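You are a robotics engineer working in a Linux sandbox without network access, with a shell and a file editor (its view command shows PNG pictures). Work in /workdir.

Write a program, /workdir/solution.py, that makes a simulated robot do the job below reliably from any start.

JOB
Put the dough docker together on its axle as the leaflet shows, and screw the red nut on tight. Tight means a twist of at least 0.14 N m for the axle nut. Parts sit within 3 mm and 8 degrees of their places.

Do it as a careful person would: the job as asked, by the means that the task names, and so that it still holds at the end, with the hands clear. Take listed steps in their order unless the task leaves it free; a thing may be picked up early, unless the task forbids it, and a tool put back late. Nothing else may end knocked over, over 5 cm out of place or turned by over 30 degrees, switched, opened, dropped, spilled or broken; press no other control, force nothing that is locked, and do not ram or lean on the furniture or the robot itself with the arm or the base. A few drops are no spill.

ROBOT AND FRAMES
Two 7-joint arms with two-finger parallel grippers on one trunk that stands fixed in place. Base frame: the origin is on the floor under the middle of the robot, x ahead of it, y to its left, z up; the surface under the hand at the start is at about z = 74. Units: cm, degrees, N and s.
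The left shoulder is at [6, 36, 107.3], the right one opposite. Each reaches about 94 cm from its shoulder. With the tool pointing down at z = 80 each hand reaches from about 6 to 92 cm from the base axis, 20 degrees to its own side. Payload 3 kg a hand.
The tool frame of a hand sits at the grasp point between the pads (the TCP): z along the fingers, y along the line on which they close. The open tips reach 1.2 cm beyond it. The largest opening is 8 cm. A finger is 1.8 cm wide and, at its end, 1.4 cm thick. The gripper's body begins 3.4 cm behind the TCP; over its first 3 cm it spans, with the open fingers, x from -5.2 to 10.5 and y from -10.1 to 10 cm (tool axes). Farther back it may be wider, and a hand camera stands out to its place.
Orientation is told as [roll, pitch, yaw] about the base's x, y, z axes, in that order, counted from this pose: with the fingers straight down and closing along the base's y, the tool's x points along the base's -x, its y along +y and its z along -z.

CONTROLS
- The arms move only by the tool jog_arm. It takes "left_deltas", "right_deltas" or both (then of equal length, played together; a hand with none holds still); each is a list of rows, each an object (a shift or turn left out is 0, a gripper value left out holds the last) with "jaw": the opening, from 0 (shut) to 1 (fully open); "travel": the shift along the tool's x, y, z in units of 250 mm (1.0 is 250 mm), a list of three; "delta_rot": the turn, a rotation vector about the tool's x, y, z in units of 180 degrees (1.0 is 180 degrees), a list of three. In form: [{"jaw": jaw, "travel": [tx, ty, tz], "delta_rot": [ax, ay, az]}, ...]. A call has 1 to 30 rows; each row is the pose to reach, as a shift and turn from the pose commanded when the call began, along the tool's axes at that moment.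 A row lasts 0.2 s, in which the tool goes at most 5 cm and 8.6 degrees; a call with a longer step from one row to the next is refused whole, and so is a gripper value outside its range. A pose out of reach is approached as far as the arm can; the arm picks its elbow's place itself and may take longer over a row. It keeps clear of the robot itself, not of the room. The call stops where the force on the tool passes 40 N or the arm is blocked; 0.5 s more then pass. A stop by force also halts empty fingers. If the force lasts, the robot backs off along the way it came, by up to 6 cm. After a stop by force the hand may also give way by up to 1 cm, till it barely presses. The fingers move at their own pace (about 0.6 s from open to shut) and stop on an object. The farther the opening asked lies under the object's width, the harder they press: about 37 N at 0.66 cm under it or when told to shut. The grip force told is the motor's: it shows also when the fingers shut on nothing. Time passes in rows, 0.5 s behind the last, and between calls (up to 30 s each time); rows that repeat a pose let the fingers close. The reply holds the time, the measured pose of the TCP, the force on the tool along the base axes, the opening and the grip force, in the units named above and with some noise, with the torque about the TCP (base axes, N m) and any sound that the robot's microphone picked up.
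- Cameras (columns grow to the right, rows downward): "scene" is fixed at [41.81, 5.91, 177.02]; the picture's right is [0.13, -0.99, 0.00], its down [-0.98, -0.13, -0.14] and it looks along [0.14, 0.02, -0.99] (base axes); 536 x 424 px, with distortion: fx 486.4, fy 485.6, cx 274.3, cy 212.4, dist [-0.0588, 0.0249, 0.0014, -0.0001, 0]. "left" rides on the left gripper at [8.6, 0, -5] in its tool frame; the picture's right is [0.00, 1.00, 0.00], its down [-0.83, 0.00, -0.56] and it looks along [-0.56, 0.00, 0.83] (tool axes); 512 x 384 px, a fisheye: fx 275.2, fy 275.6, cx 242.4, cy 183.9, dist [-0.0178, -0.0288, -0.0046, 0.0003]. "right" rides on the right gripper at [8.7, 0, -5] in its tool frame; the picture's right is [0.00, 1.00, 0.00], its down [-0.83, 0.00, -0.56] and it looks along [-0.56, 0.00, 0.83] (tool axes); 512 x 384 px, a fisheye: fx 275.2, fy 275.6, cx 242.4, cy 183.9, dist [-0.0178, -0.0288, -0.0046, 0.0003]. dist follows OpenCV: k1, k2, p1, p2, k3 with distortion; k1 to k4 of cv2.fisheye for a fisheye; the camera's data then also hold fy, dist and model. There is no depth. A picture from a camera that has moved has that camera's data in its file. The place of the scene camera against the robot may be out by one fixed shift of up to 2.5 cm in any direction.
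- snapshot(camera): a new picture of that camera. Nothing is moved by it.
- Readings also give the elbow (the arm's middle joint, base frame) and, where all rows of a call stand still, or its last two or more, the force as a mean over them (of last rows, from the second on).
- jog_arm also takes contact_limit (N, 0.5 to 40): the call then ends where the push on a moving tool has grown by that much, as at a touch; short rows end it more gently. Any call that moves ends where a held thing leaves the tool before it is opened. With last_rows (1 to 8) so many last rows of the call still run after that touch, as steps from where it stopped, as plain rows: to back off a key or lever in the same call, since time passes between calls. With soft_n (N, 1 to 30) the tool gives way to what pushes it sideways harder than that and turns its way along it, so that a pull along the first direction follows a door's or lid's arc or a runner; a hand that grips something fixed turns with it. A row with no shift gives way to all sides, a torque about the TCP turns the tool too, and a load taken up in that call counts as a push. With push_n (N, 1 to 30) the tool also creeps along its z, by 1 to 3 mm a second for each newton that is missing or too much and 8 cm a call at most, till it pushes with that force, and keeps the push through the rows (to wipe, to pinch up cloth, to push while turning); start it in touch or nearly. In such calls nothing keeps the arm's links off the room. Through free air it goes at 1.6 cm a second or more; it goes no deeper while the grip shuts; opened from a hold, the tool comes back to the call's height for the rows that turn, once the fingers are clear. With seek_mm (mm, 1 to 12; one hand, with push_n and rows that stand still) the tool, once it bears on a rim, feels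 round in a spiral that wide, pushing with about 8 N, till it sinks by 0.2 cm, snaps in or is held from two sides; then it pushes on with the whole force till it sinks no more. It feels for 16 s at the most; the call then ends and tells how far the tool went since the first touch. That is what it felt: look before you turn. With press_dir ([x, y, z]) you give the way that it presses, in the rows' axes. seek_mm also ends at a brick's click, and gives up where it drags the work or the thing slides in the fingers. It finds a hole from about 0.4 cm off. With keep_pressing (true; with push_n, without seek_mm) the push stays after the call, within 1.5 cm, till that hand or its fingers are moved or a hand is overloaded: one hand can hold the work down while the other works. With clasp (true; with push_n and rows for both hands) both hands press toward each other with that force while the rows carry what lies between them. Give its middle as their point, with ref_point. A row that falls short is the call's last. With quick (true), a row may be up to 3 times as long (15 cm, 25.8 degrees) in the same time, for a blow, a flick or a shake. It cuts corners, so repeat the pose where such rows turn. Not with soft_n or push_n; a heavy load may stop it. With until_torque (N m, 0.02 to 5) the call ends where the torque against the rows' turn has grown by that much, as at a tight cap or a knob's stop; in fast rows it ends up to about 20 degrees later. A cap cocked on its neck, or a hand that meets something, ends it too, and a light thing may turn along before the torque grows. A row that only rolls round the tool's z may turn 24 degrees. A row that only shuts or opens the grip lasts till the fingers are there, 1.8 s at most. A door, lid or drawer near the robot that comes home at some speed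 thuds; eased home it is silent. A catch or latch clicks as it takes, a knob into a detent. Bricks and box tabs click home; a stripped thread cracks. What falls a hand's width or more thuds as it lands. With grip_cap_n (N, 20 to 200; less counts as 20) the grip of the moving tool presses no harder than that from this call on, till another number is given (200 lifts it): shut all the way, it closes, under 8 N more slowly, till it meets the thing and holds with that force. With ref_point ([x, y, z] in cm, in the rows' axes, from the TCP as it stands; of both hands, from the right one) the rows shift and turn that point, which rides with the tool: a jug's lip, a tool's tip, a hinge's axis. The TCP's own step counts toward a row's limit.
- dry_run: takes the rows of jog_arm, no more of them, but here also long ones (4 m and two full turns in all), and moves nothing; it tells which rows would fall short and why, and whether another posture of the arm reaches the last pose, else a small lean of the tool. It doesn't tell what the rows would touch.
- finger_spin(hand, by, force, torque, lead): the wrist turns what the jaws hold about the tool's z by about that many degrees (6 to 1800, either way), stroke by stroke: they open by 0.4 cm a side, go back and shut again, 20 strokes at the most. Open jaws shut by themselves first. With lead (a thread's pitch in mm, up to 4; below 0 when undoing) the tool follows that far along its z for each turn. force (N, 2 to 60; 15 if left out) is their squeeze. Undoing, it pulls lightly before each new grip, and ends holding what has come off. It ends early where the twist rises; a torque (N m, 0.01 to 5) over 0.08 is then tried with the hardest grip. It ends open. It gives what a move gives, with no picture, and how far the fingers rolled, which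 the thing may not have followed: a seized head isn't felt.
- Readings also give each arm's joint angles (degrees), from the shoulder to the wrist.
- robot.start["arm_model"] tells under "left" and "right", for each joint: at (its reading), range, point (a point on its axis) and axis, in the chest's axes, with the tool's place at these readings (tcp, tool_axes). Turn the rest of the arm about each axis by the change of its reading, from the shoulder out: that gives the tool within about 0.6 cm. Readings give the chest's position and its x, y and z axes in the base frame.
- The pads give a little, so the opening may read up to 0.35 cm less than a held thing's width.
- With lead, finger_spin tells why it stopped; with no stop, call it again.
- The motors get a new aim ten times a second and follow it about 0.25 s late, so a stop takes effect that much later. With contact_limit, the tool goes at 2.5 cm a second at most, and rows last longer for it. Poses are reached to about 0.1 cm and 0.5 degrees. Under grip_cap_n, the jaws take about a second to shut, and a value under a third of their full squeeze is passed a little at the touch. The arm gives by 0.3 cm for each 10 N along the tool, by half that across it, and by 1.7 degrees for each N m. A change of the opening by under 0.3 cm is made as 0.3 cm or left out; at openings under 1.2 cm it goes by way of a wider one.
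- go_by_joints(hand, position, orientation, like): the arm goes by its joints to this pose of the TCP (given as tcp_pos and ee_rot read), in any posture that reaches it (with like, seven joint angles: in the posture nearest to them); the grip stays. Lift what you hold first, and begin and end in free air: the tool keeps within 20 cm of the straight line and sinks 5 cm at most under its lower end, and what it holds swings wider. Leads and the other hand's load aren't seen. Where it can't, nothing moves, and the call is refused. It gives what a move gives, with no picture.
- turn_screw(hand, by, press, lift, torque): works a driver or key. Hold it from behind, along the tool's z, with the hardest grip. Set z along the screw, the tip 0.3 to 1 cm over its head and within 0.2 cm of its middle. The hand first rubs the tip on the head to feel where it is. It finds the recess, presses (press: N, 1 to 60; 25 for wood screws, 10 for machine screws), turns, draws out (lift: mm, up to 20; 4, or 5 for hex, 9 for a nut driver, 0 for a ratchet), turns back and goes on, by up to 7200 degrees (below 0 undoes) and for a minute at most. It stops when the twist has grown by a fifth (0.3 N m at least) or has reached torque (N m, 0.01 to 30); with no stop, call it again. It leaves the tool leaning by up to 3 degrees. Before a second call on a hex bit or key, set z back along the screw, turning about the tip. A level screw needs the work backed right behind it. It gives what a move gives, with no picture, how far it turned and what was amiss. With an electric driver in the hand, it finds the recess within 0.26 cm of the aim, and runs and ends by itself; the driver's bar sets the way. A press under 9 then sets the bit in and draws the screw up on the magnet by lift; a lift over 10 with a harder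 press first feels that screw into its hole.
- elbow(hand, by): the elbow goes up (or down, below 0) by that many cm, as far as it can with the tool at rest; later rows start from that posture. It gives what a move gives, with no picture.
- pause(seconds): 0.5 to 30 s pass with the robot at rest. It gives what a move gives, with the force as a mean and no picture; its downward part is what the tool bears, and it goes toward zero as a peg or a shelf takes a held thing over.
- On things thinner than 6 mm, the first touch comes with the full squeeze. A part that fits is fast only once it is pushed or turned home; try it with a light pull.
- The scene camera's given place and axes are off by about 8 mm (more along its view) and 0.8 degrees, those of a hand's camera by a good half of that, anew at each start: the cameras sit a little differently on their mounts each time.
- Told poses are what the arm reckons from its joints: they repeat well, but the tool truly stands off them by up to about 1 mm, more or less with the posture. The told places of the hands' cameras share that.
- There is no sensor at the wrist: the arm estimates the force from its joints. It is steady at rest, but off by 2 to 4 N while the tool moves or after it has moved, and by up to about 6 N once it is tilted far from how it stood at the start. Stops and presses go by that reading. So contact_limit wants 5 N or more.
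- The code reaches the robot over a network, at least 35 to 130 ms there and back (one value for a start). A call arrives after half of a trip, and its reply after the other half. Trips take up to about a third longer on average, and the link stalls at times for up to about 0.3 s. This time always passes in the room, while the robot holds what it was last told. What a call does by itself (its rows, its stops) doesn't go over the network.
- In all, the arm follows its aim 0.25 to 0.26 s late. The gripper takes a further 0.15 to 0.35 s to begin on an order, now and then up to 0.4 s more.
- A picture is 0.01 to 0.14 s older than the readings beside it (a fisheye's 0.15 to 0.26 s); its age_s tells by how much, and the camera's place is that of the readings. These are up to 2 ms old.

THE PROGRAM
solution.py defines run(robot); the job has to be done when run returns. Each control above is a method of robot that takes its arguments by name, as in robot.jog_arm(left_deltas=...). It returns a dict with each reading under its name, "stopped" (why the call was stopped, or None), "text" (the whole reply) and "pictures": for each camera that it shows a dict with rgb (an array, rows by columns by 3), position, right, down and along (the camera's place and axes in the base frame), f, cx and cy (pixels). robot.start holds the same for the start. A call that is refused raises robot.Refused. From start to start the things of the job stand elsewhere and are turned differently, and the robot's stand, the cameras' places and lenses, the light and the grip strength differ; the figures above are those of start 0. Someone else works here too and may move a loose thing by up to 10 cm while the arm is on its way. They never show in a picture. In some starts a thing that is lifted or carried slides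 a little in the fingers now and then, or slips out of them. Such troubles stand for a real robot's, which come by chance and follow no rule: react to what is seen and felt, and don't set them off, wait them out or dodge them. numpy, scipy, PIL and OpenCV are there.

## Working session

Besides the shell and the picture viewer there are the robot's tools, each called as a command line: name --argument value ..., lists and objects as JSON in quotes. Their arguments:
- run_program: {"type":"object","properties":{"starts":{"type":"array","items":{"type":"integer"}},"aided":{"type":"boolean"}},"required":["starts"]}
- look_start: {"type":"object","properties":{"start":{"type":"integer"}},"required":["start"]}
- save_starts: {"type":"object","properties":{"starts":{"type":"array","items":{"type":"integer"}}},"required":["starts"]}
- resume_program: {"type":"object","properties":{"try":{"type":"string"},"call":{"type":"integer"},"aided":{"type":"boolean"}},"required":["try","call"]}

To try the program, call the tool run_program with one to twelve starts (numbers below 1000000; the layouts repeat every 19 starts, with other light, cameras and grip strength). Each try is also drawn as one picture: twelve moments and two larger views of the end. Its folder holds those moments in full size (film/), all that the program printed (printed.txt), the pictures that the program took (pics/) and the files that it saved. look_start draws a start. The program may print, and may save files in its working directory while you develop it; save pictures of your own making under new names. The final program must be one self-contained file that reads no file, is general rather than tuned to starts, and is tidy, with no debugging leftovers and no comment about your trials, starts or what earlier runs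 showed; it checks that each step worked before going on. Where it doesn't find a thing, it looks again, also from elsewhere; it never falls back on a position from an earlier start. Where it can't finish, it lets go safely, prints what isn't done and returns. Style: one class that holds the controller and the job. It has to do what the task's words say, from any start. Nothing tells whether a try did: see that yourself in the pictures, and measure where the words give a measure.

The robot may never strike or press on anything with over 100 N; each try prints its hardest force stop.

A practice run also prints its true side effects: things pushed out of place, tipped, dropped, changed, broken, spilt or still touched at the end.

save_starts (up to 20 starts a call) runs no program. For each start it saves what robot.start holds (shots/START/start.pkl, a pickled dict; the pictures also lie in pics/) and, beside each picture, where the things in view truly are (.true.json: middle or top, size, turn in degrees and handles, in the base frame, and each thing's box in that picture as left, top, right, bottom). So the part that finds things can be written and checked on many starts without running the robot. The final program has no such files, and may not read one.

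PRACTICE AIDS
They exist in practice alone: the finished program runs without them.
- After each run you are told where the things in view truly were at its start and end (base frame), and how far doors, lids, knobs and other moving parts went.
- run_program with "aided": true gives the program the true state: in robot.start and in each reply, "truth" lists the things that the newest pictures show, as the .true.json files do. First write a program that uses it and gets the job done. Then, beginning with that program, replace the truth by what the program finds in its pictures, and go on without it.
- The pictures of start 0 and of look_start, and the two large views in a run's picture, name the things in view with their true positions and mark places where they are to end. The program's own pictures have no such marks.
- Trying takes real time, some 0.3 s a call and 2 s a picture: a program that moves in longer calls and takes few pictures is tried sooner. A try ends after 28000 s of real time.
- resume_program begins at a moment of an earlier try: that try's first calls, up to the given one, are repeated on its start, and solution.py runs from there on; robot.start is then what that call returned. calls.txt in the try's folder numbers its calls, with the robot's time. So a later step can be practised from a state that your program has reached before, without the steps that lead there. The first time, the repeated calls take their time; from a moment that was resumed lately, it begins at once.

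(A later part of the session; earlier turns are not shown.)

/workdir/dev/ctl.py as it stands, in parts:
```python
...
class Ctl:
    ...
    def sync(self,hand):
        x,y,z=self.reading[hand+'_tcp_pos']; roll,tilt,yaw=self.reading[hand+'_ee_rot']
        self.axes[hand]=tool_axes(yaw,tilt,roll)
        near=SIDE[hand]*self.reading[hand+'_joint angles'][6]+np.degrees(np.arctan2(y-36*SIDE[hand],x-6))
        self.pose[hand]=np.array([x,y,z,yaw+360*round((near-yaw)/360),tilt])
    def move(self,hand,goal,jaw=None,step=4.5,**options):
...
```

run_program --starts '[95,96,97,98,99,100,101,102,103,104]' --aided true

```text
start 95: the program ran to its end; ended at 47 s after 39 calls; force stops 0; side effects: none; picture: runs/013_start95/film.png
truly, at the start (base frame, cm): end disc middle [69.5, 10.7, 74.4], turned -173.0 degrees; pin wheel middle [51.6, -20.1, 74.6], turned -120.0 degrees; wheel spacer middle [56.2, 12.1, 74.5], turned 8.0 degrees; pin wheel middle [49.7, 29.7, 74.6], turned -41.0 degrees; wheel spacer middle [57.5, 8.5, 74.5], turned 13.0 degrees; pin wheel middle [49.8, 11.4, 74.6], turned 67.0 degrees; wheel spacer middle [54.3, -7.0, 74.5], turned -157.0 degrees; pin wheel middle [61.1, 17.9, 74.6], turned 85.0 degrees; wheel spacer middle [74.3, -6.7, 74.5], turned -58.0 degrees; pin wheel middle [73.1, 2.0, 74.6], turned 48.0 degrees; end disc middle [72.9, 30.1, 74.4], turned -106.0 degrees; axle nut middle [53.2, -11.2, 74.9], turned -172.0 degrees; docker frame middle [63.3, -6.3, 82.8], turned -90.0 degrees; stone spring middle [55.3, -36.5, 74.8], turned -90.0 degrees; crank washer middle [62.3, -36.5, 74.2], turned -90.0 degrees; stone casing middle [63.8, -43.5, 76.6], turned -90.0 degrees
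truly, at the end (base frame, cm): end disc middle [69.5, 10.7, 74.4], turned -173.0 degrees; pin wheel middle [51.6, -20.1, 74.6], turned -120.0 degrees; wheel spacer middle [56.2, 12.1, 74.5], turned 8.0 degrees; pin wheel middle [49.7, 29.7, 74.6], turned -41.0 degrees; wheel spacer middle [57.5, 8.5, 74.5], turned 13.0 degrees; pin wheel middle [49.8, 11.4, 74.6], turned 67.0 degrees; wheel spacer middle [54.3, -7.0, 74.5], turned -157.0 degrees; pin wheel middle [61.1, 17.9, 74.6], turned 85.0 degrees; wheel spacer middle [74.3, -6.7, 74.5], turned -58.0 degrees; pin wheel middle [73.1, 2.0, 74.6], turned 48.0 degrees; end disc middle [72.9, 30.1, 74.4], turned -106.0 degrees; axle nut middle [53.2, -11.2, 74.9], turned -172.0 degrees; docker frame middle [63.3, -6.3, 82.8], turned -90.0 degrees; dough docker leaflet middle [91.7, -5.4, 87.3], turned -93.0 degrees; stone spring middle [55.3, -36.5, 74.8], turned -90.0 degrees; bed stone middle [55.3, -43.5, 74.8], turned -90.0 degrees
right [ 52. -22. 102.   0.  18.] err [-0.01  0.04  0.03  0.    0.  ] [8.1, 1.8, 7.2, 121.6, 4.7, 74.0, 13.3]
right [ 68. -12. 102.   0.  12.] err [ 0.   -0.06 -0.08  0.   -0.1 ] [13.4, 30.6, 8.6, 81.3, 0.0, 79.4, 21.3]
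right [ 74. -24. 102.   0.  -5.] err [-0.02  0.02  0.    0.1   0.1 ] [6.5, 24.8, 4.5, 93.1, -3.3, 57.3, 12.0]
right [ 68. -26. 102.  80.  15.] err [-0.01  0.06  0.09 -0.1   0.2 ] [2.0, 20.3, 12.6, 98.4, -19.3, 69.6, -57.8]
left [ 52.  22. 102.   0.  18.] err [ 0.02 -0.03  0.03  0.1   0.  ] [6.0, 1.8, 9.2, 121.6, 4.6, 73.9, 13.4]
left [ 68.  12. 102.   0.  12.] err [-0.05 -0.01 -0.01 -0.2   0.1 ] [12.1, 30.9, 10.5, 81.0, -1.2, 79.9, 21.8]
left [ 74.  24. 102.   0.  -5.] err [ 0.06 -0.14 -0.02 -0.2   0.1 ] [4.8, 25.1, 6.4, 92.9, -4.0, 57.5, 12.4]
left [ 68.  26. 102. -80.  15.] err [ 0.01  0.06  0.    0.3  -0.2 ] [0.2, 20.2, 14.4, 98.8, -19.8, 69.0, -57.4]
left [63.2  1.2 93.5  0.   0. ] err [-0.06  0.07 -0.14  0.   -0.1 ] [8.9, 31.9, 26.1, 97.9, -16.9, 54.2, 41.5]
left [63.2  1.2 93.5 65.   0. ] err [ 0.03 -0.    0.01  0.1   0.1 ] [18.9, 30.1, 14.3, 97.7, -8.7, 53.4, 101.7]
left [ 63.2   1.2  93.5 -90.    0. ] err [-0.03  0.01  0.   -0.1   0.3 ] [-3.0, 36.5, 40.9, 96.9, -28.0, 57.1, -42.1]
left [  63.2    1.2   93.5 -180.     0. ] err [-0.02 -0.04  0.02  0.2  -0.2 ] [-13.3, 44.4, 55.4, 95.7, -40.4, 62.2, -125.5]

start 96: the program ran to its end; ended at 49 s after 39 calls; force stops 0; side effects: none; picture: runs/013_start96/film.png
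truly, at the start (base frame, cm): end disc middle [43.6, -0.9, 74.4], turned -177.0 degrees; pin wheel middle [60.7, 32.3, 74.6], turned -173.0 degrees; wheel spacer middle [71.6, -17.0, 74.5], turned 122.0 degrees; pin wheel middle [65.8, 9.7, 74.6], turned 141.0 degrees; wheel spacer middle [68.9, -2.0, 74.5], turned 13.0 degrees; pin wheel middle [46.6, 14.2, 74.6], turned 87.0 degrees; wheel spacer middle [76.4, -9.2, 74.5], turned 68.0 degrees; pin wheel middle [50.7, -8.6, 74.6], turned -10.0 degrees; wheel spacer middle [57.1, -25.3, 74.5], turned -80.0 degrees; pin wheel middle [75.9, 7.1, 74.6], turned 2.0 degrees; end disc middle [63.8, 20.2, 74.4], turned 74.0 degrees; axle nut middle [54.5, 9.6, 74.9], turned -41.0 degrees; docker frame middle [63.3, -6.3, 82.8], turned -90.0 degrees; stone spring middle [55.3, -36.5, 74.8], turned -90.0 degrees; crank washer middle [62.3, -36.5, 74.2], turned -90.0 degrees; bed stone middle [55.3, -43.5, 74.8], turned -90.0 degrees
truly, at the end (base frame, cm): end disc middle [43.6, -0.9, 74.4], turned -177.0 degrees; pin wheel middle [60.7, 32.3, 74.6], turned -173.0 degrees; wheel spacer middle [71.6, -17.0, 74.5], turned 122.0 degrees; pin wheel middle [65.8, 9.7, 74.6], turned 141.0 degrees; wheel spacer middle [68.9, -2.0, 74.5], turned 13.0 degrees; pin wheel middle [46.6, 14.2, 74.6], turned 87.0 degrees; wheel spacer middle [76.4, -9.2, 74.5], turned 68.0 degrees; pin wheel middle [50.7, -8.6, 74.6], turned -10.0 degrees; wheel spacer middle [57.1, -25.3, 74.5], turned -80.0 degrees; pin wheel middle [75.9, 7.1, 74.6], turned 2.0 degrees; end disc middle [63.8, 20.2, 74.4], turned 74.0 degrees; axle nut middle [54.5, 9.6, 74.9], turned -41.0 degrees; docker frame middle [63.3, -6.3, 82.8], turned -90.0 degrees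; dough docker leaflet middle [90.2, -2.3, 87.3], turned -90.0 degrees; stone spring middle [55.3, -36.5, 74.8], turned -90.0 degrees; bed stone middle [55.3, -43.5, 74.8], turned -90.0 degrees
right [ 52. -22. 102.   0.  18.] err [-0.04  0.03 -0.01  0.1  -0.1 ] [8.0, 1.7, 7.1, 121.8, 4.9, 73.8, 13.1]
right [ 68. -12. 102.   0.  12.] err [ 0.01 -0.06 -0.08 -0.2   0.1 ] [13.5, 30.8, 8.6, 80.9, -0.4, 79.9, 21.6]
right [ 74. -24. 102.   0.  -5.] err [0.01 0.03 0.05 0.2  0.  ] [6.3, 24.8, 4.6, 93.1, -3.3, 57.3, 11.9]
right [ 68. -26. 102.  80.  15.] err [ 0.02  0.05 -0.04  0.    0.1 ] [1.8, 20.3, 12.7, 98.6, -19.5, 69.1, -57.8]
left [ 52.  22. 102.   0.  18.] err [-0.03 -0.04 -0.04  0.   -0.1 ] [5.8, 1.8, 9.5, 121.8, 4.7, 73.7, 13.4]
left [ 68.  12. 102.   0.  12.] err [-0.03 -0.01 -0.06 -0.1   0.2 ] [11.8, 31.0, 10.7, 80.9, -1.1, 80.0, 21.8]
left [ 74.  24. 102.   0.  -5.] err [ 0.01  0.03  0.11  0.1  -0.1 ] [4.8, 24.8, 6.4, 93.1, -4.5, 57.4, 12.9]
left [ 68.  26. 102. -80.  15.] err [ 0.04 -0.01 -0.02 -0.2   0.  ] [0.0, 20.3, 14.7, 98.7, -20.1, 69.1, -57.7]
left [63.2  1.2 93.5  0.   0. ] err [ 0.02 -0.07  0.06  0.    0.2 ] [8.8, 32.0, 26.2, 97.5, -16.4, 54.5, 41.2]
left [63.2  1.2 93.5 65.   0. ] err [-0.02 -0.02 -0.01 -0.2   0.1 ] [18.9, 29.9, 14.3, 98.1, -8.7, 53.1, 101.4]
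left [ 63.2   1.2  93.5 -90.    0. ] err [ 0.04  0.01 -0.02  0.4   0.1 ] [-3.2, 36.5, 41.0, 97.1, -28.0, 56.9, -41.7]
left [  63.2    1.2   93.5 -180.     0. ] err [-0.02  0.05 -0.01  0.    0.3 ] [-13.5, 44.0, 55.3, 96.3, -40.7, 61.6, -125.4]

start 97: the program ran to its end; ended at 48 s after 39 calls; force stops 0; side effects: none; picture: runs/013_start97/film.png
truly, at the start (base frame, cm): end disc middle [54.0, 2.4, 74.4], turned -73.0 degrees; pin wheel middle [42.5, 18.9, 74.6], turned -43.0 degrees; wheel spacer middle [52.8, -24.9, 74.5], turned -173.0 degrees; pin wheel middle [49.3, -8.6, 74.6], turned -133.0 degrees; wheel spacer middle [59.4, -2.6, 74.5], turned 132.0 degrees; pin wheel middle [77.8, 2.0, 74.6], turned -173.0 degrees; wheel spacer middle [55.6, -20.6, 74.5], turned -127.0 degrees; pin wheel middle [71.7, 37.5, 74.6], turned 47.0 degrees; wheel spacer middle [84.7, -14.2, 74.5], turned -47.0 degrees; pin wheel middle [68.4, 17.3, 74.6], turned 14.0 degrees; end disc middle [84.2, 13.6, 74.4], turned 128.0 degrees; axle nut middle [56.8, -11.1, 74.9], turned -178.0 degrees; stone spring middle [60.3, -31.5, 74.8], turned -90.0 degrees; bed stone middle [60.3, -38.5, 74.8], turned -90.0 degrees; crank washer middle [67.3, -31.5, 74.2], turned -90.0 degrees; stone casing middle [68.8, -38.5, 76.6], turned -90.0 degrees
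truly, at the end (base frame, cm): end disc middle [54.0, 2.4, 74.4], turned -73.0 degrees; pin wheel middle [42.5, 18.9, 74.6], turned -43.0 degrees; wheel spacer middle [52.8, -24.9, 74.5], turned -173.0 degrees; pin wheel middle [49.3, -8.6, 74.6], turned -133.0 degrees; wheel spacer middle [59.4, -2.6, 74.5], turned 132.0 degrees; pin wheel middle [77.8, 2.0, 74.6], turned -173.0 degrees; wheel spacer middle [55.6, -20.6, 74.5], turned -127.0 degrees; pin wheel middle [71.7, 37.5, 74.6], turned 47.0 degrees; wheel spacer middle [84.7, -14.2, 74.5], turned -47.0 degrees; pin wheel middle [68.4, 17.3, 74.6], turned 14.0 degrees; end disc middle [84.2, 13.6, 74.4], turned 128.0 degrees; axle nut middle [56.8, -11.1, 74.9], turned -178.0 degrees; docker frame middle [68.3, -1.4, 82.8], turned -90.0 degrees; dough docker leaflet middle [98.7, 2.0, 87.3], turned -90.0 degrees; stone spring middle [60.3, -31.5, 74.8], turned -90.0 degrees; bed stone middle [60.3, -38.5, 74.8], turned -90.0 degrees
right [ 52. -22. 102.   0.  18.] err [-0.01 -0.02  0.   -0.1  -0.1 ] [7.7, 1.8, 7.6, 121.7, 4.4, 73.9, 13.5]
right [ 68. -12. 102.   0.  12.] err [-0.05  0.01 -0.05 -0.1   0.1 ] [13.2, 30.8, 8.9, 81.0, -0.1, 79.8, 21.5]
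right [ 74. -24. 102.   0.  -5.] err [ 0.09  0.03 -0.01  0.2   0.  ] [6.2, 25.0, 4.8, 92.9, -3.5, 57.3, 12.0]
right [ 68. -26. 102.  80.  15.] err [-0.03 -0.01 -0.04  0.1  -0.3 ] [1.4, 20.2, 13.0, 98.8, -19.1, 68.9, -58.1]
left [ 52.  22. 102.   0.  18.] err [-0.01  0.01 -0.02  0.   -0.2 ] [8.5, 1.7, 6.7, 121.8, 4.7, 73.7, 13.3]
left [ 68.  12. 102.   0.  12.] err [ 0.02 -0.01 -0.01  0.1   0.3 ] [13.7, 30.9, 8.2, 80.6, 0.2, 80.2, 21.2]
left [ 74.  24. 102.   0.  -5.] err [ 0.02 -0.02 -0.04  0.    0.  ] [6.7, 24.9, 4.1, 93.1, -3.0, 57.2, 11.9]
left [ 68.  26. 102. -80.  15.] err [-0.03  0.04  0.02 -0.1   0.1 ] [2.2, 20.0, 12.1, 98.9, -19.3, 68.8, -58.0]
left [68.2  6.  93.5  0.   0. ] err [0.03 0.01 0.   0.2  0.  ] [9.8, 34.3, 19.3, 91.9, -13.0, 56.0, 33.4]
left [68.2  6.  93.5 65.   0. ] err [-0.01  0.01 -0.03 -0.3   0.1 ] [18.0, 33.0, 9.3, 92.3, -6.1, 55.0, 94.0]
left [ 68.2   6.   93.5 -90.    0. ] err [ 0.04 -0.06  0.06  0.2   0.3 ] [-2.3, 38.3, 34.9, 90.9, -24.8, 58.8, -49.9]
left [  68.2    6.    93.5 -180.     0. ] err [-0.    0.05 -0.04 -0.1   0.1 ] [-13.3, 44.8, 50.1, 90.6, -37.5, 62.4, -133.7]

start 98: the program ran to its end; ended at 50 s after 39 calls; force stops 0; side effects: none; picture: runs/013_start98/film.png
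truly, at the start (base frame, cm): end disc middle [43.2, -20.8, 74.4], turned -57.0 degrees; pin wheel middle [49.9, -4.2, 74.6], turned -146.0 degrees; wheel spacer middle [54.0, -24.1, 74.5], turned -134.0 degrees; pin wheel middle [76.7, 0.8, 74.6], turned 164.0 degrees; wheel spacer middle [68.9, -17.8, 74.5], turned 135.0 degrees; pin wheel middle [64.6, 23.7, 74.6], turned 52.0 degrees; wheel spacer middle [55.1, 12.6, 74.5], turned -52.0 degrees; pin wheel middle [54.5, 21.1, 74.6], turned 13.0 degrees; wheel spacer middle [71.5, -23.0, 74.5], turned 13.0 degrees; pin wheel middle [71.7, 14.5, 74.6], turned -155.0 degrees; end disc middle [79.4, 19.1, 74.4], turned -156.0 degrees; axle nut middle [53.5, 5.6, 74.9], turned 173.0 degrees; docker frame middle [63.3, -6.3, 82.8], turned -90.0 degrees; stone spring middle [55.3, -36.5, 74.8], turned -90.0 degrees; crank washer middle [62.3, -36.5, 74.2], turned -90.0 degrees; bed stone middle [55.3, -43.5, 74.8], turned -90.0 degrees
truly, at the end (base frame, cm): end disc middle [43.2, -20.8, 74.4], turned -57.0 degrees; pin wheel middle [49.9, -4.2, 74.6], turned -146.0 degrees; wheel spacer middle [54.0, -24.1, 74.5], turned -134.0 degrees; pin wheel middle [76.7, 0.8, 74.6], turned 164.0 degrees; wheel spacer middle [68.9, -17.8, 74.5], turned 135.0 degrees; pin wheel middle [64.6, 23.7, 74.6], turned 52.0 degrees; wheel spacer middle [55.1, 12.6, 74.5], turned -52.0 degrees; pin wheel middle [54.5, 21.1, 74.6], turned 13.0 degrees; wheel spacer middle [71.5, -23.0, 74.5], turned 13.0 degrees; pin wheel middle [71.7, 14.5, 74.6], turned -155.0 degrees; end disc middle [79.4, 19.1, 74.4], turned -156.0 degrees; axle nut middle [53.5, 5.6, 74.9], turned 173.0 degrees; docker frame middle [63.3, -6.3, 82.8],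 turned -90.0 degrees; dough docker leaflet middle [93.7, -3.0, 87.3], turned -90.0 degrees; stone spring middle [55.3, -36.5, 74.8], turned -90.0 degrees; bed stone middle [55.3, -43.5, 74.8], turned -90.0 degrees
right [ 52. -22. 102.   0.  18.] err [-0.07 -0.07 -0.04  0.1   0.2 ] [8.1, 1.9, 7.1, 121.6, 4.6, 74.2, 13.1]
right [ 68. -12. 102.   0.  12.] err [ 0.05  0.04  0.08  0.1  -0.3 ] [13.5, 30.6, 8.5, 81.2, -0.1, 79.4, 21.3]
right [ 74. -24. 102.   0.  -5.] err [-0.06 -0.05  0.02 -0.2   0.1 ] [6.6, 24.7, 4.2, 93.2, -3.5, 57.4, 12.4]
right [ 68. -26. 102.  80.  15.] err [ 0.06  0.   -0.03  0.1  -0.1 ] [1.8, 20.3, 12.6, 98.5, -19.1, 69.1, -58.1]
left [ 52.  22. 102.   0.  18.] err [ 0.06 -0.03 -0.02  0.2   0.  ] [8.1, 2.0, 7.2, 121.5, 4.7, 74.0, 13.5]
left [ 68.  12. 102.   0.  12.] err [-0.08 -0.05  0.02 -0.2   0.  ] [13.4, 30.6, 8.7, 81.3, -0.1, 79.7, 21.2]
left [ 74.  24. 102.   0.  -5.] err [ 0.    0.02  0.02  0.   -0.1 ] [6.5, 24.7, 4.4, 93.2, -3.5, 57.2, 12.2]
left [ 68.  26. 102. -80.  15.] err [-0.04 -0.03 -0.01  0.1  -0.4 ] [1.7, 20.0, 12.7, 98.9, -18.9, 68.7, -58.0]
left [63.2  1.4 93.5  0.   0. ] err [ 0.03  0.09 -0.09  0.    0.2 ] [9.8, 31.6, 24.7, 97.8, -15.8, 54.3, 40.6]
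left [63.2  1.4 93.5 65.   0. ] err [-0.04  0.07 -0.05 -0.3   0.2 ] [19.7, 29.5, 13.1, 98.6, -7.9, 52.6, 100.5]
left [ 63.2   1.4  93.5 -90.    0. ] err [-0.05 -0.14  0.05  0.1   0.2 ] [-1.0, 35.5, 38.3, 97.1, -25.6, 56.7, -43.3]
left [  63.2    1.4   93.5 -180.     0. ] err [0.   0.01 0.08 0.   0.3 ] [-12.3, 42.4, 53.2, 96.7, -38.4, 60.5, -126.7]

start 99: the program ran to its end; ended at 47 s after 39 calls; force stops 0; side effects: none; picture: runs/013_start99/film.png
truly, at the start (base frame, cm): end disc middle [53.6, 2.0, 74.4], turned -28.0 degrees; pin wheel middle [51.7, -5.4, 74.6], turned 164.0 degrees; wheel spacer middle [73.8, -12.3, 74.5], turned -132.0 degrees; pin wheel middle [73.9, 3.0, 74.6], turned 45.0 degrees; wheel spacer middle [55.0, -29.8, 74.5], turned -91.0 degrees; pin wheel middle [60.7, 11.2, 74.6], turned -47.0 degrees; wheel spacer middle [41.6, -14.9, 74.5], turned 164.0 degrees; pin wheel middle [47.0, 7.6, 74.6], turned -9.0 degrees; wheel spacer middle [80.1, 5.7, 74.5], turned 171.0 degrees; pin wheel middle [80.5, 25.2, 74.6], turned -159.0 degrees; end disc middle [58.2, 22.1, 74.4], turned 134.0 degrees; axle nut middle [48.0, -29.0, 74.9], turned -49.0 degrees; docker frame middle [63.3, -6.3, 82.8], turned -90.0 degrees; stone spring middle [55.3, -36.5, 74.8], turned -90.0 degrees; crank washer middle [62.3, -36.5, 74.2], turned -90.0 degrees; crank nut middle [70.3, -36.0, 74.9], turned -90.0 degrees
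truly, at the end (base frame, cm): end disc middle [53.6, 2.0, 74.4], turned -28.0 degrees; pin wheel middle [51.7, -5.4, 74.6], turned 164.0 degrees; wheel spacer middle [73.8, -12.3, 74.5], turned -132.0 degrees; pin wheel middle [73.9, 3.0, 74.6], turned 45.0 degrees; wheel spacer middle [55.0, -29.8, 74.5], turned -91.0 degrees; pin wheel middle [60.7, 11.2, 74.6], turned -47.0 degrees; wheel spacer middle [41.6, -14.9, 74.5], turned 164.0 degrees; pin wheel middle [47.0, 7.6, 74.6], turned -9.0 degrees; wheel spacer middle [80.1, 5.7, 74.5], turned 171.0 degrees; pin wheel middle [80.5, 25.2, 74.6], turned -159.0 degrees; end disc middle [58.2, 22.1, 74.4], turned 134.0 degrees; axle nut middle [48.0, -29.0, 74.9], turned -49.0 degrees; docker frame middle [63.3, -6.3, 82.8], turned -90.0 degrees; stone spring middle [55.3, -36.5, 74.8], turned -90.0 degrees; dough docker leaflet middle [93.6, -8.1, 87.3], turned -90.0 degrees; bed stone middle [55.3, -43.5, 74.8], turned -90.0 degrees
right [ 52. -22. 102.   0.  18.] err [-0.09 -0.03  0.02 -0.1   0.1 ] [13.5, 1.8, 1.6, 121.7, 4.9, 74.1, 13.2]
right [ 68. -12. 102.   0.  12.] err [-0.03  0.01 -0.03 -0.1  -0.2 ] [17.3, 30.4, 3.6, 81.3, 2.2, 79.6, 20.1]
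right [ 74. -24. 102.   0.  -5.] err [ 0.07  0.02 -0.03  0.2   0.2 ] [10.5, 25.0, -0.4, 92.8, -0.6, 57.5, 10.2]
right [ 68. -26. 102.  80.  15.] err [ 0.04  0.03 -0.01 -0.1   0.2 ] [6.1, 20.1, 7.8, 98.4, -17.7, 69.0, -58.8]
left [ 52.  22. 102.   0.  18.] err [ 0.01 -0.06 -0.01  0.    0.2 ] [7.6, 2.0, 7.7, 121.5, 4.6, 74.2, 13.3]
left [ 68.  12. 102.   0.  12.] err [-0.02  0.11  0.1  -0.1  -0.1 ] [12.9, 30.5, 9.1, 81.2, -0.2, 79.6, 21.2]
left [ 74.  24. 102.   0.  -5.] err [-0.05 -0.08  0.    0.1  -0.1 ] [6.3, 24.8, 4.8, 93.2, -3.9, 57.2, 12.6]
left [ 68.  26. 102. -80.  15.] err [ 0.04  0.04 -0.02 -0.1  -0.3 ] [1.3, 20.3, 13.1, 98.5, -19.1, 69.1, -58.2]
left [63.4  1.3 93.5  0.   0. ] err [ 0.03  0.01 -0.09  0.1  -0.2 ] [9.7, 32.0, 25.1, 97.4, -16.3, 54.1, 41.2]
left [63.4  1.3 93.5 65.   0. ] err [ 0.03 -0.    0.04 -0.1   0.  ] [19.6, 30.1, 13.3, 97.5, -8.3, 53.4, 101.1]
left [ 63.4   1.3  93.5 -90.    0. ] err [-0.03  0.02 -0.04  0.2   0.1 ] [-1.6, 36.0, 38.9, 96.8, -26.3, 56.7, -43.1]
left [  63.4    1.3   93.5 -180.     0. ] err [ 0.06 -0.04  0.04 -0.4  -0.1 ] [-12.3, 43.6, 53.8, 95.4, -39.0, 61.7, -126.9]

start 100: the program ran to its end; ended at 48 s after 39 calls; force stops 0; side effects: none; picture: runs/013_start100/film.png
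truly, at the start (base frame, cm): end disc middle [64.7, 10.7, 74.4], turned -119.0 degrees; pin wheel middle [56.1, 12.3, 74.6], turned 84.0 degrees; wheel spacer middle [74.2, -29.2, 74.5], turned -83.0 degrees; pin wheel middle [69.8, 29.8, 74.6], turned 168.0 degrees; wheel spacer middle [64.8, -17.6, 74.5], turned 48.0 degrees; pin wheel middle [85.9, -1.0, 74.6], turned 65.0 degrees; wheel spacer middle [53.1, -12.3, 74.5], turned 4.0 degrees; pin wheel middle [85.2, 21.9, 74.6], turned 122.0 degrees; wheel spacer middle [66.8, -12.9, 74.5], turned 123.0 degrees; pin wheel middle [85.6, -9.4, 74.6], turned 77.0 degrees; end disc middle [61.9, -5.2, 74.4], turned -143.0 degrees; axle nut middle [73.0, 12.5, 74.9], turned 122.0 degrees; docker frame middle [73.3, -6.4, 82.8], turned -90.0 degrees
truly, at the end (base frame, cm): end disc middle [64.7, 10.7, 74.4], turned -119.0 degrees; pin wheel middle [56.1, 12.3, 74.6], turned 84.0 degrees; wheel spacer middle [74.2, -29.2, 74.5], turned -83.0 degrees; pin wheel middle [69.8, 29.8, 74.6], turned 168.0 degrees; wheel spacer middle [64.8, -17.6, 74.5], turned 48.0 degrees; pin wheel middle [85.9, -1.0, 74.6], turned 65.0 degrees; wheel spacer middle [53.1, -12.3, 74.5], turned 4.0 degrees; pin wheel middle [85.2, 21.9, 74.6], turned 122.0 degrees; wheel spacer middle [66.8, -12.9, 74.5], turned 123.0 degrees; pin wheel middle [85.6, -9.4, 74.6], turned 77.0 degrees; end disc middle [61.9, -5.2, 74.4], turned -143.0 degrees; axle nut middle [73.0, 12.5, 74.9], turned 122.0 degrees; docker frame middle [73.3, -6.4, 82.8], turned -90.0 degrees; dough docker leaflet middle [103.1, -10.4, 87.3], turned -89.0 degrees; stone spring middle [65.3, -36.5, 74.8], turned -90.0 degrees; bed stone middle [65.3, -43.5, 74.8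], turned -90.0 degrees
right [ 52. -22. 102.   0.  18.] err [ 0.    0.01  0.02  0.1  -0.3 ] [8.0, 1.7, 7.3, 121.8, 4.6, 73.7, 13.2]
right [ 68. -12. 102.   0.  12.] err [ 0.05 -0.06 -0.16  0.    0.4 ] [13.3, 31.2, 8.7, 80.4, -0.2, 80.3, 21.3]
right [ 74. -24. 102.   0.  -5.] err [-0.08 -0.02  0.02 -0.1  -0.1 ] [6.2, 24.6, 4.6, 93.5, -3.0, 57.0, 11.9]
right [ 68. -26. 102.  80.  15.] err [ 0.01  0.   -0.04  0.1   0.1 ] [1.9, 20.2, 12.6, 98.7, -19.4, 69.0, -57.9]
left [ 52.  22. 102.   0.  18.] err [-0.02 -0.02  0.01  0.1  -0.2 ] [8.0, 1.7, 7.3, 121.7, 4.5, 73.8, 13.6]
left [ 68.  12. 102.   0.  12.] err [-0.01  0.01  0.    0.1   0.1 ] [13.4, 30.8, 8.7, 80.9, 0.0, 79.9, 21.4]
left [ 74.  24. 102.   0.  -5.] err [ 0.01  0.   -0.04 -0.1   0.  ] [6.3, 24.8, 4.5, 93.3, -3.2, 57.0, 11.8]
left [ 68.  26. 102. -80.  15.] err [ 0.07 -0.03 -0.07  0.1  -0.1 ] [1.8, 20.3, 12.7, 98.6, -19.3, 68.9, -57.8]
left [73.6  1.2 93.5  0.   0. ] err [-0.13  0.06  0.06 -0.2   0.  ] [15.4, 48.5, 18.3, 67.3, -14.9, 66.4, 33.7]
left [73.6  1.2 93.5 65.   0. ] err [-0.04 -0.05 -0.01  0.    0.1 ] [21.5, 47.7, 8.9, 67.2, -7.1, 65.6, 95.5]
left [ 73.6   1.2  93.5 -90.    0. ] err [ 0.05  0.03 -0.05  0.    0.2 ] [6.9, 52.5, 33.1, 65.9, -27.9, 69.1, -50.8]
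left [  73.6    1.2   93.5 -180.     0. ] err [ 0.03 -0.05  0.08  0.2  -0.1 ] [0.3, 57.1, 46.0, 64.9, -39.1, 72.6, -136.5]

start 101: the program ran to its end; ended at 49 s after 39 calls; force stops 0; side effects: none; picture: runs/013_start101/film.png
truly, at the start (base frame, cm): end disc middle [53.5, 0.3, 74.4], turned 87.0 degrees; pin wheel middle [66.6, 14.8, 74.6], turned -22.0 degrees; wheel spacer middle [42.1, -2.7, 74.5], turned 123.0 degrees; pin wheel middle [57.6, 9.5, 74.6], turned -105.0 degrees; wheel spacer middle [47.9, -0.4, 74.5], turned -89.0 degrees; pin wheel middle [46.8, 18.9, 74.6], turned -109.0 degrees; wheel spacer middle [54.3, -14.3, 74.5], turned 96.0 degrees; pin wheel middle [75.4, -6.3, 74.6], turned -113.0 degrees; wheel spacer middle [69.8, 5.7, 74.5], turned 147.0 degrees; pin wheel middle [71.4, 28.4, 74.6], turned -2.0 degrees; end disc middle [74.3, 10.8, 74.4], turned 111.0 degrees; axle nut middle [70.4, -15.9, 74.9], turned 17.0 degrees; docker frame middle [63.3, -6.3, 82.8], turned -90.0 degrees; stone spring middle [55.3, -36.5, 74.8], turned -90.0 degrees; crank washer middle [62.3, -36.5, 74.2], turned -90.0 degrees; crank nut middle [70.3, -36.0, 74.9], turned -90.0 degrees
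truly, at the end (base frame, cm): end disc middle [53.5, 0.3, 74.4], turned 87.0 degrees; pin wheel middle [66.6, 14.8, 74.6], turned -22.0 degrees; wheel spacer middle [42.1, -2.7, 74.5], turned 123.0 degrees; pin wheel middle [57.6, 9.5, 74.6], turned -105.0 degrees; wheel spacer middle [47.9, -0.4, 74.5], turned -89.0 degrees; pin wheel middle [46.8, 18.9, 74.6], turned -109.0 degrees; wheel spacer middle [54.3, -14.3, 74.5], turned 96.0 degrees; pin wheel middle [75.4, -6.3, 74.6], turned -113.0 degrees; wheel spacer middle [69.8, 5.7, 74.5], turned 147.0 degrees; pin wheel middle [71.4, 28.4, 74.6], turned -2.0 degrees; end disc middle [74.3, 10.8, 74.4], turned 111.0 degrees; axle nut middle [70.4, -15.9, 74.9], turned 17.0 degrees; docker frame middle [63.3, -6.3, 82.8], turned -90.0 degrees; dough docker leaflet middle [93.2, -3.8, 87.3], turned -89.0 degrees; stone spring middle [55.3, -36.5, 74.8], turned -90.0 degrees; bed stone middle [55.3, -43.5, 74.8], turned -90.0 degrees
right [ 52. -22. 102.   0.  18.] err [ 0.01 -0.02  0.03  0.2  -0.3 ] [11.0, 1.6, 4.2, 121.9, 4.7, 73.7, 13.0]
right [ 68. -12. 102.   0.  12.] err [ 0.   -0.08 -0.09 -0.2   0.4 ] [15.3, 30.8, 5.9, 80.8, 1.5, 80.1, 20.5]
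right [ 74. -24. 102.   0.  -5.] err [0.03 0.08 0.03 0.1  0.2 ] [8.8, 24.9, 1.7, 92.8, -2.2, 57.7, 11.4]
right [ 68. -26. 102.  80.  15.] err [ 0.03 -0.02 -0.02 -0.4  -0.1 ] [4.1, 19.8, 9.9, 99.1, -18.5, 68.3, -58.1]
left [ 52.  22. 102.   0.  18.] err [ 0.   -0.05 -0.01  0.1   0.  ] [8.1, 1.9, 7.3, 121.6, 4.5, 74.0, 13.5]
left [ 68.  12. 102.   0.  12.] err [ 0.   -0.02  0.06  0.    0.2 ] [13.3, 30.8, 8.7, 80.7, 0.2, 80.1, 21.2]
left [ 74.  24. 102.   0.  -5.] err [ 0.   -0.13 -0.03 -0.1  -0.4 ] [6.5, 24.7, 4.5, 93.5, -3.3, 56.6, 12.1]
left [ 68.  26. 102. -80.  15.] err [ 0.06  0.15  0.07 -0.1   0.1 ] [1.8, 20.4, 12.6, 98.2, -19.2, 69.7, -58.2]
left [63.4  1.2 93.5  0.   0. ] err [ 0.03  0.04 -0.1   0.   -0.3 ] [10.2, 31.7, 24.3, 97.7, -15.6, 53.7, 40.6]
left [63.4  1.2 93.5 65.   0. ] err [-0.01 -0.06 -0.01  0.   -0.2 ] [20.5, 30.1, 12.5, 97.5, -8.0, 53.4, 101.1]
left [ 63.4   1.2  93.5 -90.    0. ] err [ 0.01  0.08  0.01  0.   -0.3 ] [-2.4, 36.1, 39.7, 97.0, -26.6, 56.4, -43.2]
left [  63.4    1.2   93.5 -180.     0. ] err [-0.02 -0.02  0.    0.   -0.1 ] [-12.2, 43.8, 54.0, 95.3, -39.7, 62.3, -126.1]

start 102: the program ran to its end; ended at 48 s after 39 calls; force stops 0; side effects: none; picture: runs/013_start102/film.png
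truly, at the start (base frame, cm): end disc middle [49.8, 6.3, 74.4], turned -19.0 degrees; pin wheel middle [62.4, -17.3, 74.6], turned -101.0 degrees; wheel spacer middle [78.3, 9.7, 74.5], turned 144.0 degrees; pin wheel middle [91.3, 24.4, 74.6], turned -13.0 degrees; wheel spacer middle [50.3, -3.0, 74.5], turned -58.0 degrees; pin wheel middle [68.1, 24.2, 74.6], turned -147.0 degrees; wheel spacer middle [72.7, 8.0, 74.5], turned -162.0 degrees; pin wheel middle [69.3, 14.5, 74.6], turned -154.0 degrees; wheel spacer middle [76.0, -12.0, 74.5], turned 86.0 degrees; pin wheel middle [76.5, 0.2, 74.6], turned -138.0 degrees; end disc middle [51.6, 16.7, 74.4], turned -163.0 degrees; axle nut middle [74.2, -17.9, 74.9], turned -88.0 degrees; docker frame middle [63.3, -1.3, 82.8], turned -90.0 degrees; stone spring middle [55.3, -31.5, 74.8], turned -90.0 degrees; crank washer middle [62.3, -31.5, 74.2], turned -90.0 degrees; stone casing middle [63.8, -38.5, 76.6], turned -90.0 degrees
truly, at the end (base frame, cm): end disc middle [49.8, 6.3, 74.4], turned -19.0 degrees; pin wheel middle [62.4, -17.3, 74.6], turned -101.0 degrees; wheel spacer middle [78.3, 9.7, 74.5], turned 144.0 degrees; pin wheel middle [91.3, 24.4, 74.6], turned -13.0 degrees; wheel spacer middle [50.3, -3.0, 74.5], turned -58.0 degrees; pin wheel middle [68.1, 24.2, 74.6], turned -147.0 degrees; wheel spacer middle [72.7, 8.0, 74.5], turned -162.0 degrees; pin wheel middle [69.3, 14.5, 74.6], turned -154.0 degrees; wheel spacer middle [76.0, -12.0, 74.5], turned 86.0 degrees; pin wheel middle [76.5, 0.2, 74.6], turned -138.0 degrees; end disc middle [51.6, 16.7, 74.4], turned -163.0 degrees; axle nut middle [74.2, -17.9, 74.9], turned -88.0 degrees; docker frame middle [63.3, -1.3, 82.8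], turned -90.0 degrees; dough docker leaflet middle [91.9, -4.0, 87.3], turned -88.0 degrees; stone spring middle [55.3, -31.5, 74.8], turned -90.0 degrees; bed stone middle [55.3, -38.5, 74.8], turned -90.0 degrees
right [ 52. -22. 102.   0.  18.] err [ 0.   -0.04  0.02  0.1  -0.2 ] [11.2, 1.7, 4.0, 121.8, 4.6, 73.8, 13.1]
right [ 68. -12. 102.   0.  12.] err [-0.01 -0.04 -0.08 -0.2   0.3 ] [15.5, 30.7, 5.7, 80.9, 1.6, 79.9, 20.5]
right [ 74. -24. 102.   0.  -5.] err [ 0.12  0.15  0.06  0.1  -0.1 ] [9.0, 24.9, 1.6, 92.9, -2.0, 57.3, 11.3]
right [ 68. -26. 102.  80.  15.] err [-0.04 -0.1  -0.04 -0.1   0.3 ] [4.4, 20.0, 9.7, 98.8, -18.5, 69.0, -58.4]
left [ 52.  22. 102.   0.  18.] err [-0.02 -0.03 -0.01  0.1  -0.2 ] [6.2, 1.7, 9.1, 121.8, 4.5, 73.7, 13.5]
left [ 68.  12. 102.   0.  12.] err [-0.01  0.   -0.04 -0.2   0.3 ] [12.1, 31.1, 10.3, 80.7, -1.0, 80.2, 21.6]
left [ 74.  24. 102.   0.  -5.] err [ 0.02  0.02  0.   -0.1   0.1 ] [5.0, 24.9, 6.2, 93.1, -4.1, 57.3, 12.4]
left [ 68.  26. 102. -80.  15.] err [-0.06 -0.08 -0.07  0.2  -0.3 ] [0.4, 20.1, 14.3, 99.1, -19.8, 68.6, -57.4]
left [63.5  6.  93.5  0.   0. ] err [0.01 0.07 0.05 0.1  0.  ] [5.3, 27.9, 24.8, 103.5, -14.3, 51.6, 36.6]
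left [63.5  6.  93.5 65.   0. ] err [ 0.   -0.08 -0.08  0.   -0.4 ] [15.9, 26.6, 13.1, 103.3, -8.0, 51.3, 97.8]
left [ 63.5   6.   93.5 -90.    0. ] err [ 0.07  0.05  0.03  0.1  -0.1 ] [-6.6, 31.7, 38.7, 102.9, -24.1, 53.8, -47.6]
left [  63.5    6.    93.5 -180.     0. ] err [-0.07 -0.01  0.02  0.    0.  ] [-18.6, 39.2, 54.1, 102.0, -36.8, 58.2, -130.3]

start 103: the program ran to its end; ended at 49 s after 39 calls; force stops 0; side effects: none; picture: runs/013_start103/film.png
truly, at the start (base frame, cm): end disc middle [63.5, -27.7, 74.4], turned -120.0 degrees; pin wheel middle [58.0, 15.6, 74.6], turned 19.0 degrees; wheel spacer middle [68.2, -18.8, 74.5], turned 32.0 degrees; pin wheel middle [67.1, 32.7, 74.6], turned -88.0 degrees; wheel spacer middle [42.7, -15.2, 74.5], turned 14.0 degrees; pin wheel middle [51.6, -15.2, 74.6], turned 1.0 degrees; wheel spacer middle [53.2, -5.9, 74.5], turned -122.0 degrees; pin wheel middle [77.1, 17.8, 74.6], turned 37.0 degrees; wheel spacer middle [72.1, -0.4, 74.5], turned -178.0 degrees; pin wheel middle [74.0, -10.4, 74.6], turned 151.0 degrees; end disc middle [65.3, 15.3, 74.4], turned 68.0 degrees; axle nut middle [45.8, -9.2, 74.9], turned 69.0 degrees; docker frame middle [63.3, -6.4, 82.8], turned -90.0 degrees; stone spring middle [55.3, -36.5, 74.8], turned -90.0 degrees; crank washer middle [62.3, -36.5, 74.2], turned -90.0 degrees; stone casing middle [63.8, -43.5, 76.6], turned -90.0 degrees
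truly, at the end (base frame, cm): end disc middle [63.5, -27.7, 74.4], turned -120.0 degrees; pin wheel middle [58.0, 15.6, 74.6], turned 19.0 degrees; wheel spacer middle [68.2, -18.8, 74.5], turned 32.0 degrees; pin wheel middle [67.1, 32.7, 74.6], turned -88.0 degrees; wheel spacer middle [42.7, -15.2, 74.5], turned 14.0 degrees; pin wheel middle [51.6, -15.2, 74.6], turned 1.0 degrees; wheel spacer middle [53.2, -5.9, 74.5], turned -122.0 degrees; pin wheel middle [77.1, 17.8, 74.6], turned 37.0 degrees; wheel spacer middle [72.1, -0.4, 74.5], turned -178.0 degrees; pin wheel middle [74.0, -10.4, 74.6], turned 151.0 degrees; end disc middle [65.3, 15.3, 74.4], turned 68.0 degrees; axle nut middle [45.8, -9.2, 74.9], turned 69.0 degrees; docker frame middle [63.3, -6.4, 82.8], turned -90.0 degrees; dough docker leaflet middle [92.9, -5.5, 87.3], turned -89.0 degrees; stone spring middle [55.3, -36.5, 74.8], turned -90.0 degrees; bed stone middle [55.3, -43.5, 74.8], turned -90.0 degrees
right [ 52. -22. 102.   0.  18.] err [ 0.    0.02 -0.01  0.2   0.  ] [9.3, 1.8, 6.0, 121.7, 4.7, 74.0, 13.1]
right [ 68. -12. 102.   0.  12.] err [ 0.01 -0.09 -0.02 -0.1   0.  ] [14.2, 30.6, 7.5, 81.1, 0.4, 79.7, 21.0]
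right [ 74. -24. 102.   0.  -5.] err [-0.06  0.01  0.    0.1   0.2 ] [7.4, 24.8, 3.4, 93.1, -2.8, 57.4, 11.7]
right [ 68. -26. 102.  80.  15.] err [ 0.05  0.06  0.01 -0.4  -0.2 ] [2.8, 20.2, 11.6, 98.6, -18.8, 69.0, -57.9]
left [ 52.  22. 102.   0.  18.] err [ 0.    0.04 -0.01  0.2   0.  ] [8.6, 1.8, 6.6, 121.7, 4.7, 73.9, 13.3]
left [ 68.  12. 102.   0.  12.] err [-0.04 -0.1  -0.05 -0.2   0.2 ] [13.9, 30.9, 8.2, 80.7, 0.1, 80.1, 21.0]
left [ 74.  24. 102.   0.  -5.] err [-0.03  0.    0.06  0.   -0.1 ] [6.9, 24.7, 3.9, 93.3, -3.1, 57.2, 12.0]
left [ 68.  26. 102. -80.  15.] err [ 0.05  0.01  0.05 -0.2  -0.2 ] [2.2, 20.0, 12.2, 98.9, -19.1, 68.6, -58.3]
left [63.6  1.  93.5  0.   0. ] err [ 0.07 -0.02 -0.05  0.3   0.1 ] [12.2, 32.0, 22.3, 96.5, -14.2, 54.3, 40.0]
left [63.6  1.  93.5 65.   0. ] err [ 0.02 -0.02 -0.01  0.1  -0.2 ] [20.7, 30.4, 12.3, 96.9, -7.9, 53.4, 101.2]
left [ 63.6   1.   93.5 -90.    0. ] err [-0.01  0.01 -0.03 -0.2  -0.2 ] [-0.9, 36.2, 38.3, 96.1, -25.7, 56.8, -43.9]
left [  63.6    1.    93.5 -180.     0. ] err [-0.03  0.    0.03  0.2   0.1 ] [-11.2, 43.3, 52.8, 95.0, -38.8, 61.7, -126.3]

start 104: the program ran to its end; ended at 46 s after 39 calls; force stops 0; side effects: none; picture: runs/013_start104/film.png
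truly, at the start (base frame, cm): end disc middle [70.3, -7.1, 74.4], turned 51.0 degrees; pin wheel middle [62.7, 38.0, 74.6], turned -120.0 degrees; wheel spacer middle [54.1, 8.1, 74.5], turned -166.0 degrees; pin wheel middle [44.9, 11.0, 74.6], turned -62.0 degrees; wheel spacer middle [61.1, -9.4, 74.5], turned -112.0 degrees; pin wheel middle [73.3, 30.1, 74.6], turned 144.0 degrees; wheel spacer middle [72.0, 1.8, 74.5], turned 73.0 degrees; pin wheel middle [61.9, 20.2, 74.6], turned 16.0 degrees; wheel spacer middle [69.6, 21.0, 74.5], turned 124.0 degrees; pin wheel middle [68.9, -16.8, 74.6], turned 81.0 degrees; end disc middle [44.8, 22.3, 74.4], turned -125.0 degrees; axle nut middle [70.7, 14.7, 74.9], turned -24.0 degrees; stone casing middle [63.8, -33.5, 76.6], turned -90.0 degrees; stone spring middle [55.3, -26.5, 74.8], turned -90.0 degrees; crank washer middle [62.3, -26.5, 74.2], turned -90.0 degrees; bed stone middle [55.3, -33.5, 74.8], turned -90.0 degrees
truly, at the end (base frame, cm): end disc middle [70.3, -7.1, 74.4], turned 51.0 degrees; pin wheel middle [62.7, 38.0, 74.6], turned -120.0 degrees; wheel spacer middle [54.1, 8.1, 74.5], turned -166.0 degrees; pin wheel middle [44.9, 11.0, 74.6], turned -62.0 degrees; wheel spacer middle [61.1, -9.4, 74.5], turned -112.0 degrees; pin wheel middle [73.3, 30.1, 74.6], turned 144.0 degrees; wheel spacer middle [72.0, 1.8, 74.5], turned 73.0 degrees; pin wheel middle [61.9, 20.2, 74.6], turned 16.0 degrees; wheel spacer middle [69.6, 21.0, 74.5], turned 124.0 degrees; pin wheel middle [68.9, -16.8, 74.6], turned 81.0 degrees; end disc middle [44.8, 22.3, 74.4], turned -125.0 degrees; axle nut middle [70.7, 14.7, 74.9], turned -24.0 degrees; docker frame middle [63.3, 3.7, 82.8], turned -90.0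 degrees; dough docker leaflet middle [93.7, 7.0, 87.3], turned -90.0 degrees; bed stone middle [55.3, -33.5, 74.8], turned -90.0 degrees; stone spring middle [55.3, -26.5, 74.8], turned -90.0 degrees
right [ 52. -22. 102.   0.  18.] err [-0.05  0.02  0.02 -0.1   0.1 ] [8.2, 1.8, 7.0, 121.6, 4.7, 74.0, 13.4]
right [ 68. -12. 102.   0.  12.] err [ 0.01  0.01 -0.02  0.2  -0.1 ] [13.5, 30.7, 8.5, 81.1, -0.1, 79.6, 21.1]
right [ 74. -24. 102.   0.  -5.] err [ 0.02 -0.01  0.03  0.    0.1 ] [6.6, 24.9, 4.2, 92.9, -3.4, 57.6, 12.1]
right [ 68. -26. 102.  80.  15.] err [-0.03  0.   -0.01  0.   -0.3 ] [1.8, 20.1, 12.5, 98.8, -19.0, 68.9, -58.1]
left [ 52.  22. 102.   0.  18.] err [ 0.03  0.01  0.02 -0.1   0.2 ] [7.9, 2.0, 7.3, 121.4, 4.6, 74.2, 13.2]
left [ 68.  12. 102.   0.  12.] err [-0.03 -0.03  0.02  0.   -0.3 ] [13.3, 30.4, 8.8, 81.5, -0.2, 79.4, 21.3]
left [ 74.  24. 102.   0.  -5.] err [-0.06  0.02  0.03  0.   -0.1 ] [6.3, 24.6, 4.6, 93.4, -3.3, 57.0, 12.1]
left [ 68.  26. 102. -80.  15.] err [ 0.08 -0.06  0.    0.2   0.3 ] [1.9, 20.5, 12.7, 98.1, -19.5, 69.7, -57.6]
left [63.6 11.1 93.5  0.   0. ] err [-0.08  0.04  0.08 -0.2   0.  ] [4.6, 23.6, 20.3, 109.0, -10.4, 49.2, 29.9]
left [63.6 11.1 93.5 65.   0. ] err [ 0.04  0.03 -0.04  0.1   0.1 ] [14.4, 22.6, 9.6, 109.1, -4.7, 48.3, 91.5]
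left [ 63.6  11.1  93.5 -90.    0. ] err [-0.04 -0.03 -0.01 -0.2   0.1 ] [-9.8, 27.3, 36.4, 108.3, -20.5, 51.2, -53.5]
left [  63.6   11.1   93.5 -180.     0. ] err [ 0.02  0.01 -0.03  0.2   0.2 ] [-21.8, 33.1, 50.5, 107.6, -31.6, 54.1, -136.4]
```

```bash
cd /workdir && ls runs | tail -10
```

```text
013_start100
013_start101
013_start102
013_start103
013_start104
013_start95
013_start96
013_start97
013_start98
013_start99
```

```bash
cd /workdir && sed -i '/print(hand,old.round/d' dev/ctl.py solution.py && cat >> solution.py <<'EOF'
    f=open('err.txt','w'); h='left'; g=np.array([*A,95,0,0.])
    def rep(tag): 
        r=c.reading; print(tag,(np.array(r[h+'_tcp_pos'])-g[:3]).round(2),r[h+'_ee_rot'],file=f)
    c.move(h,g); rep('move')
    for i in range(2): c.reading=robot.pause(seconds=.5); rep('pause')
    for i in range(3): c.move(h,g); rep('null move')
    for i in range(3): c.move(h,g+[0,0,2,0,0]); c.move(h,g); rep('up down')
    for i in range(4): c.sync(h); c.move(h,g); rep('sync+correct')
    for i in range(4): c.reading=robot.pause(seconds=.5); c.sync(h); c.move(h,g); rep('pause+sync+correct')
    for i in range(3): c.move(h,g+[0,0,2,0,0]); c.move(h,g,step=.5,contact_limit=15); rep('guarded down')
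    f.close()
EOF
```

```text
(no output)
```

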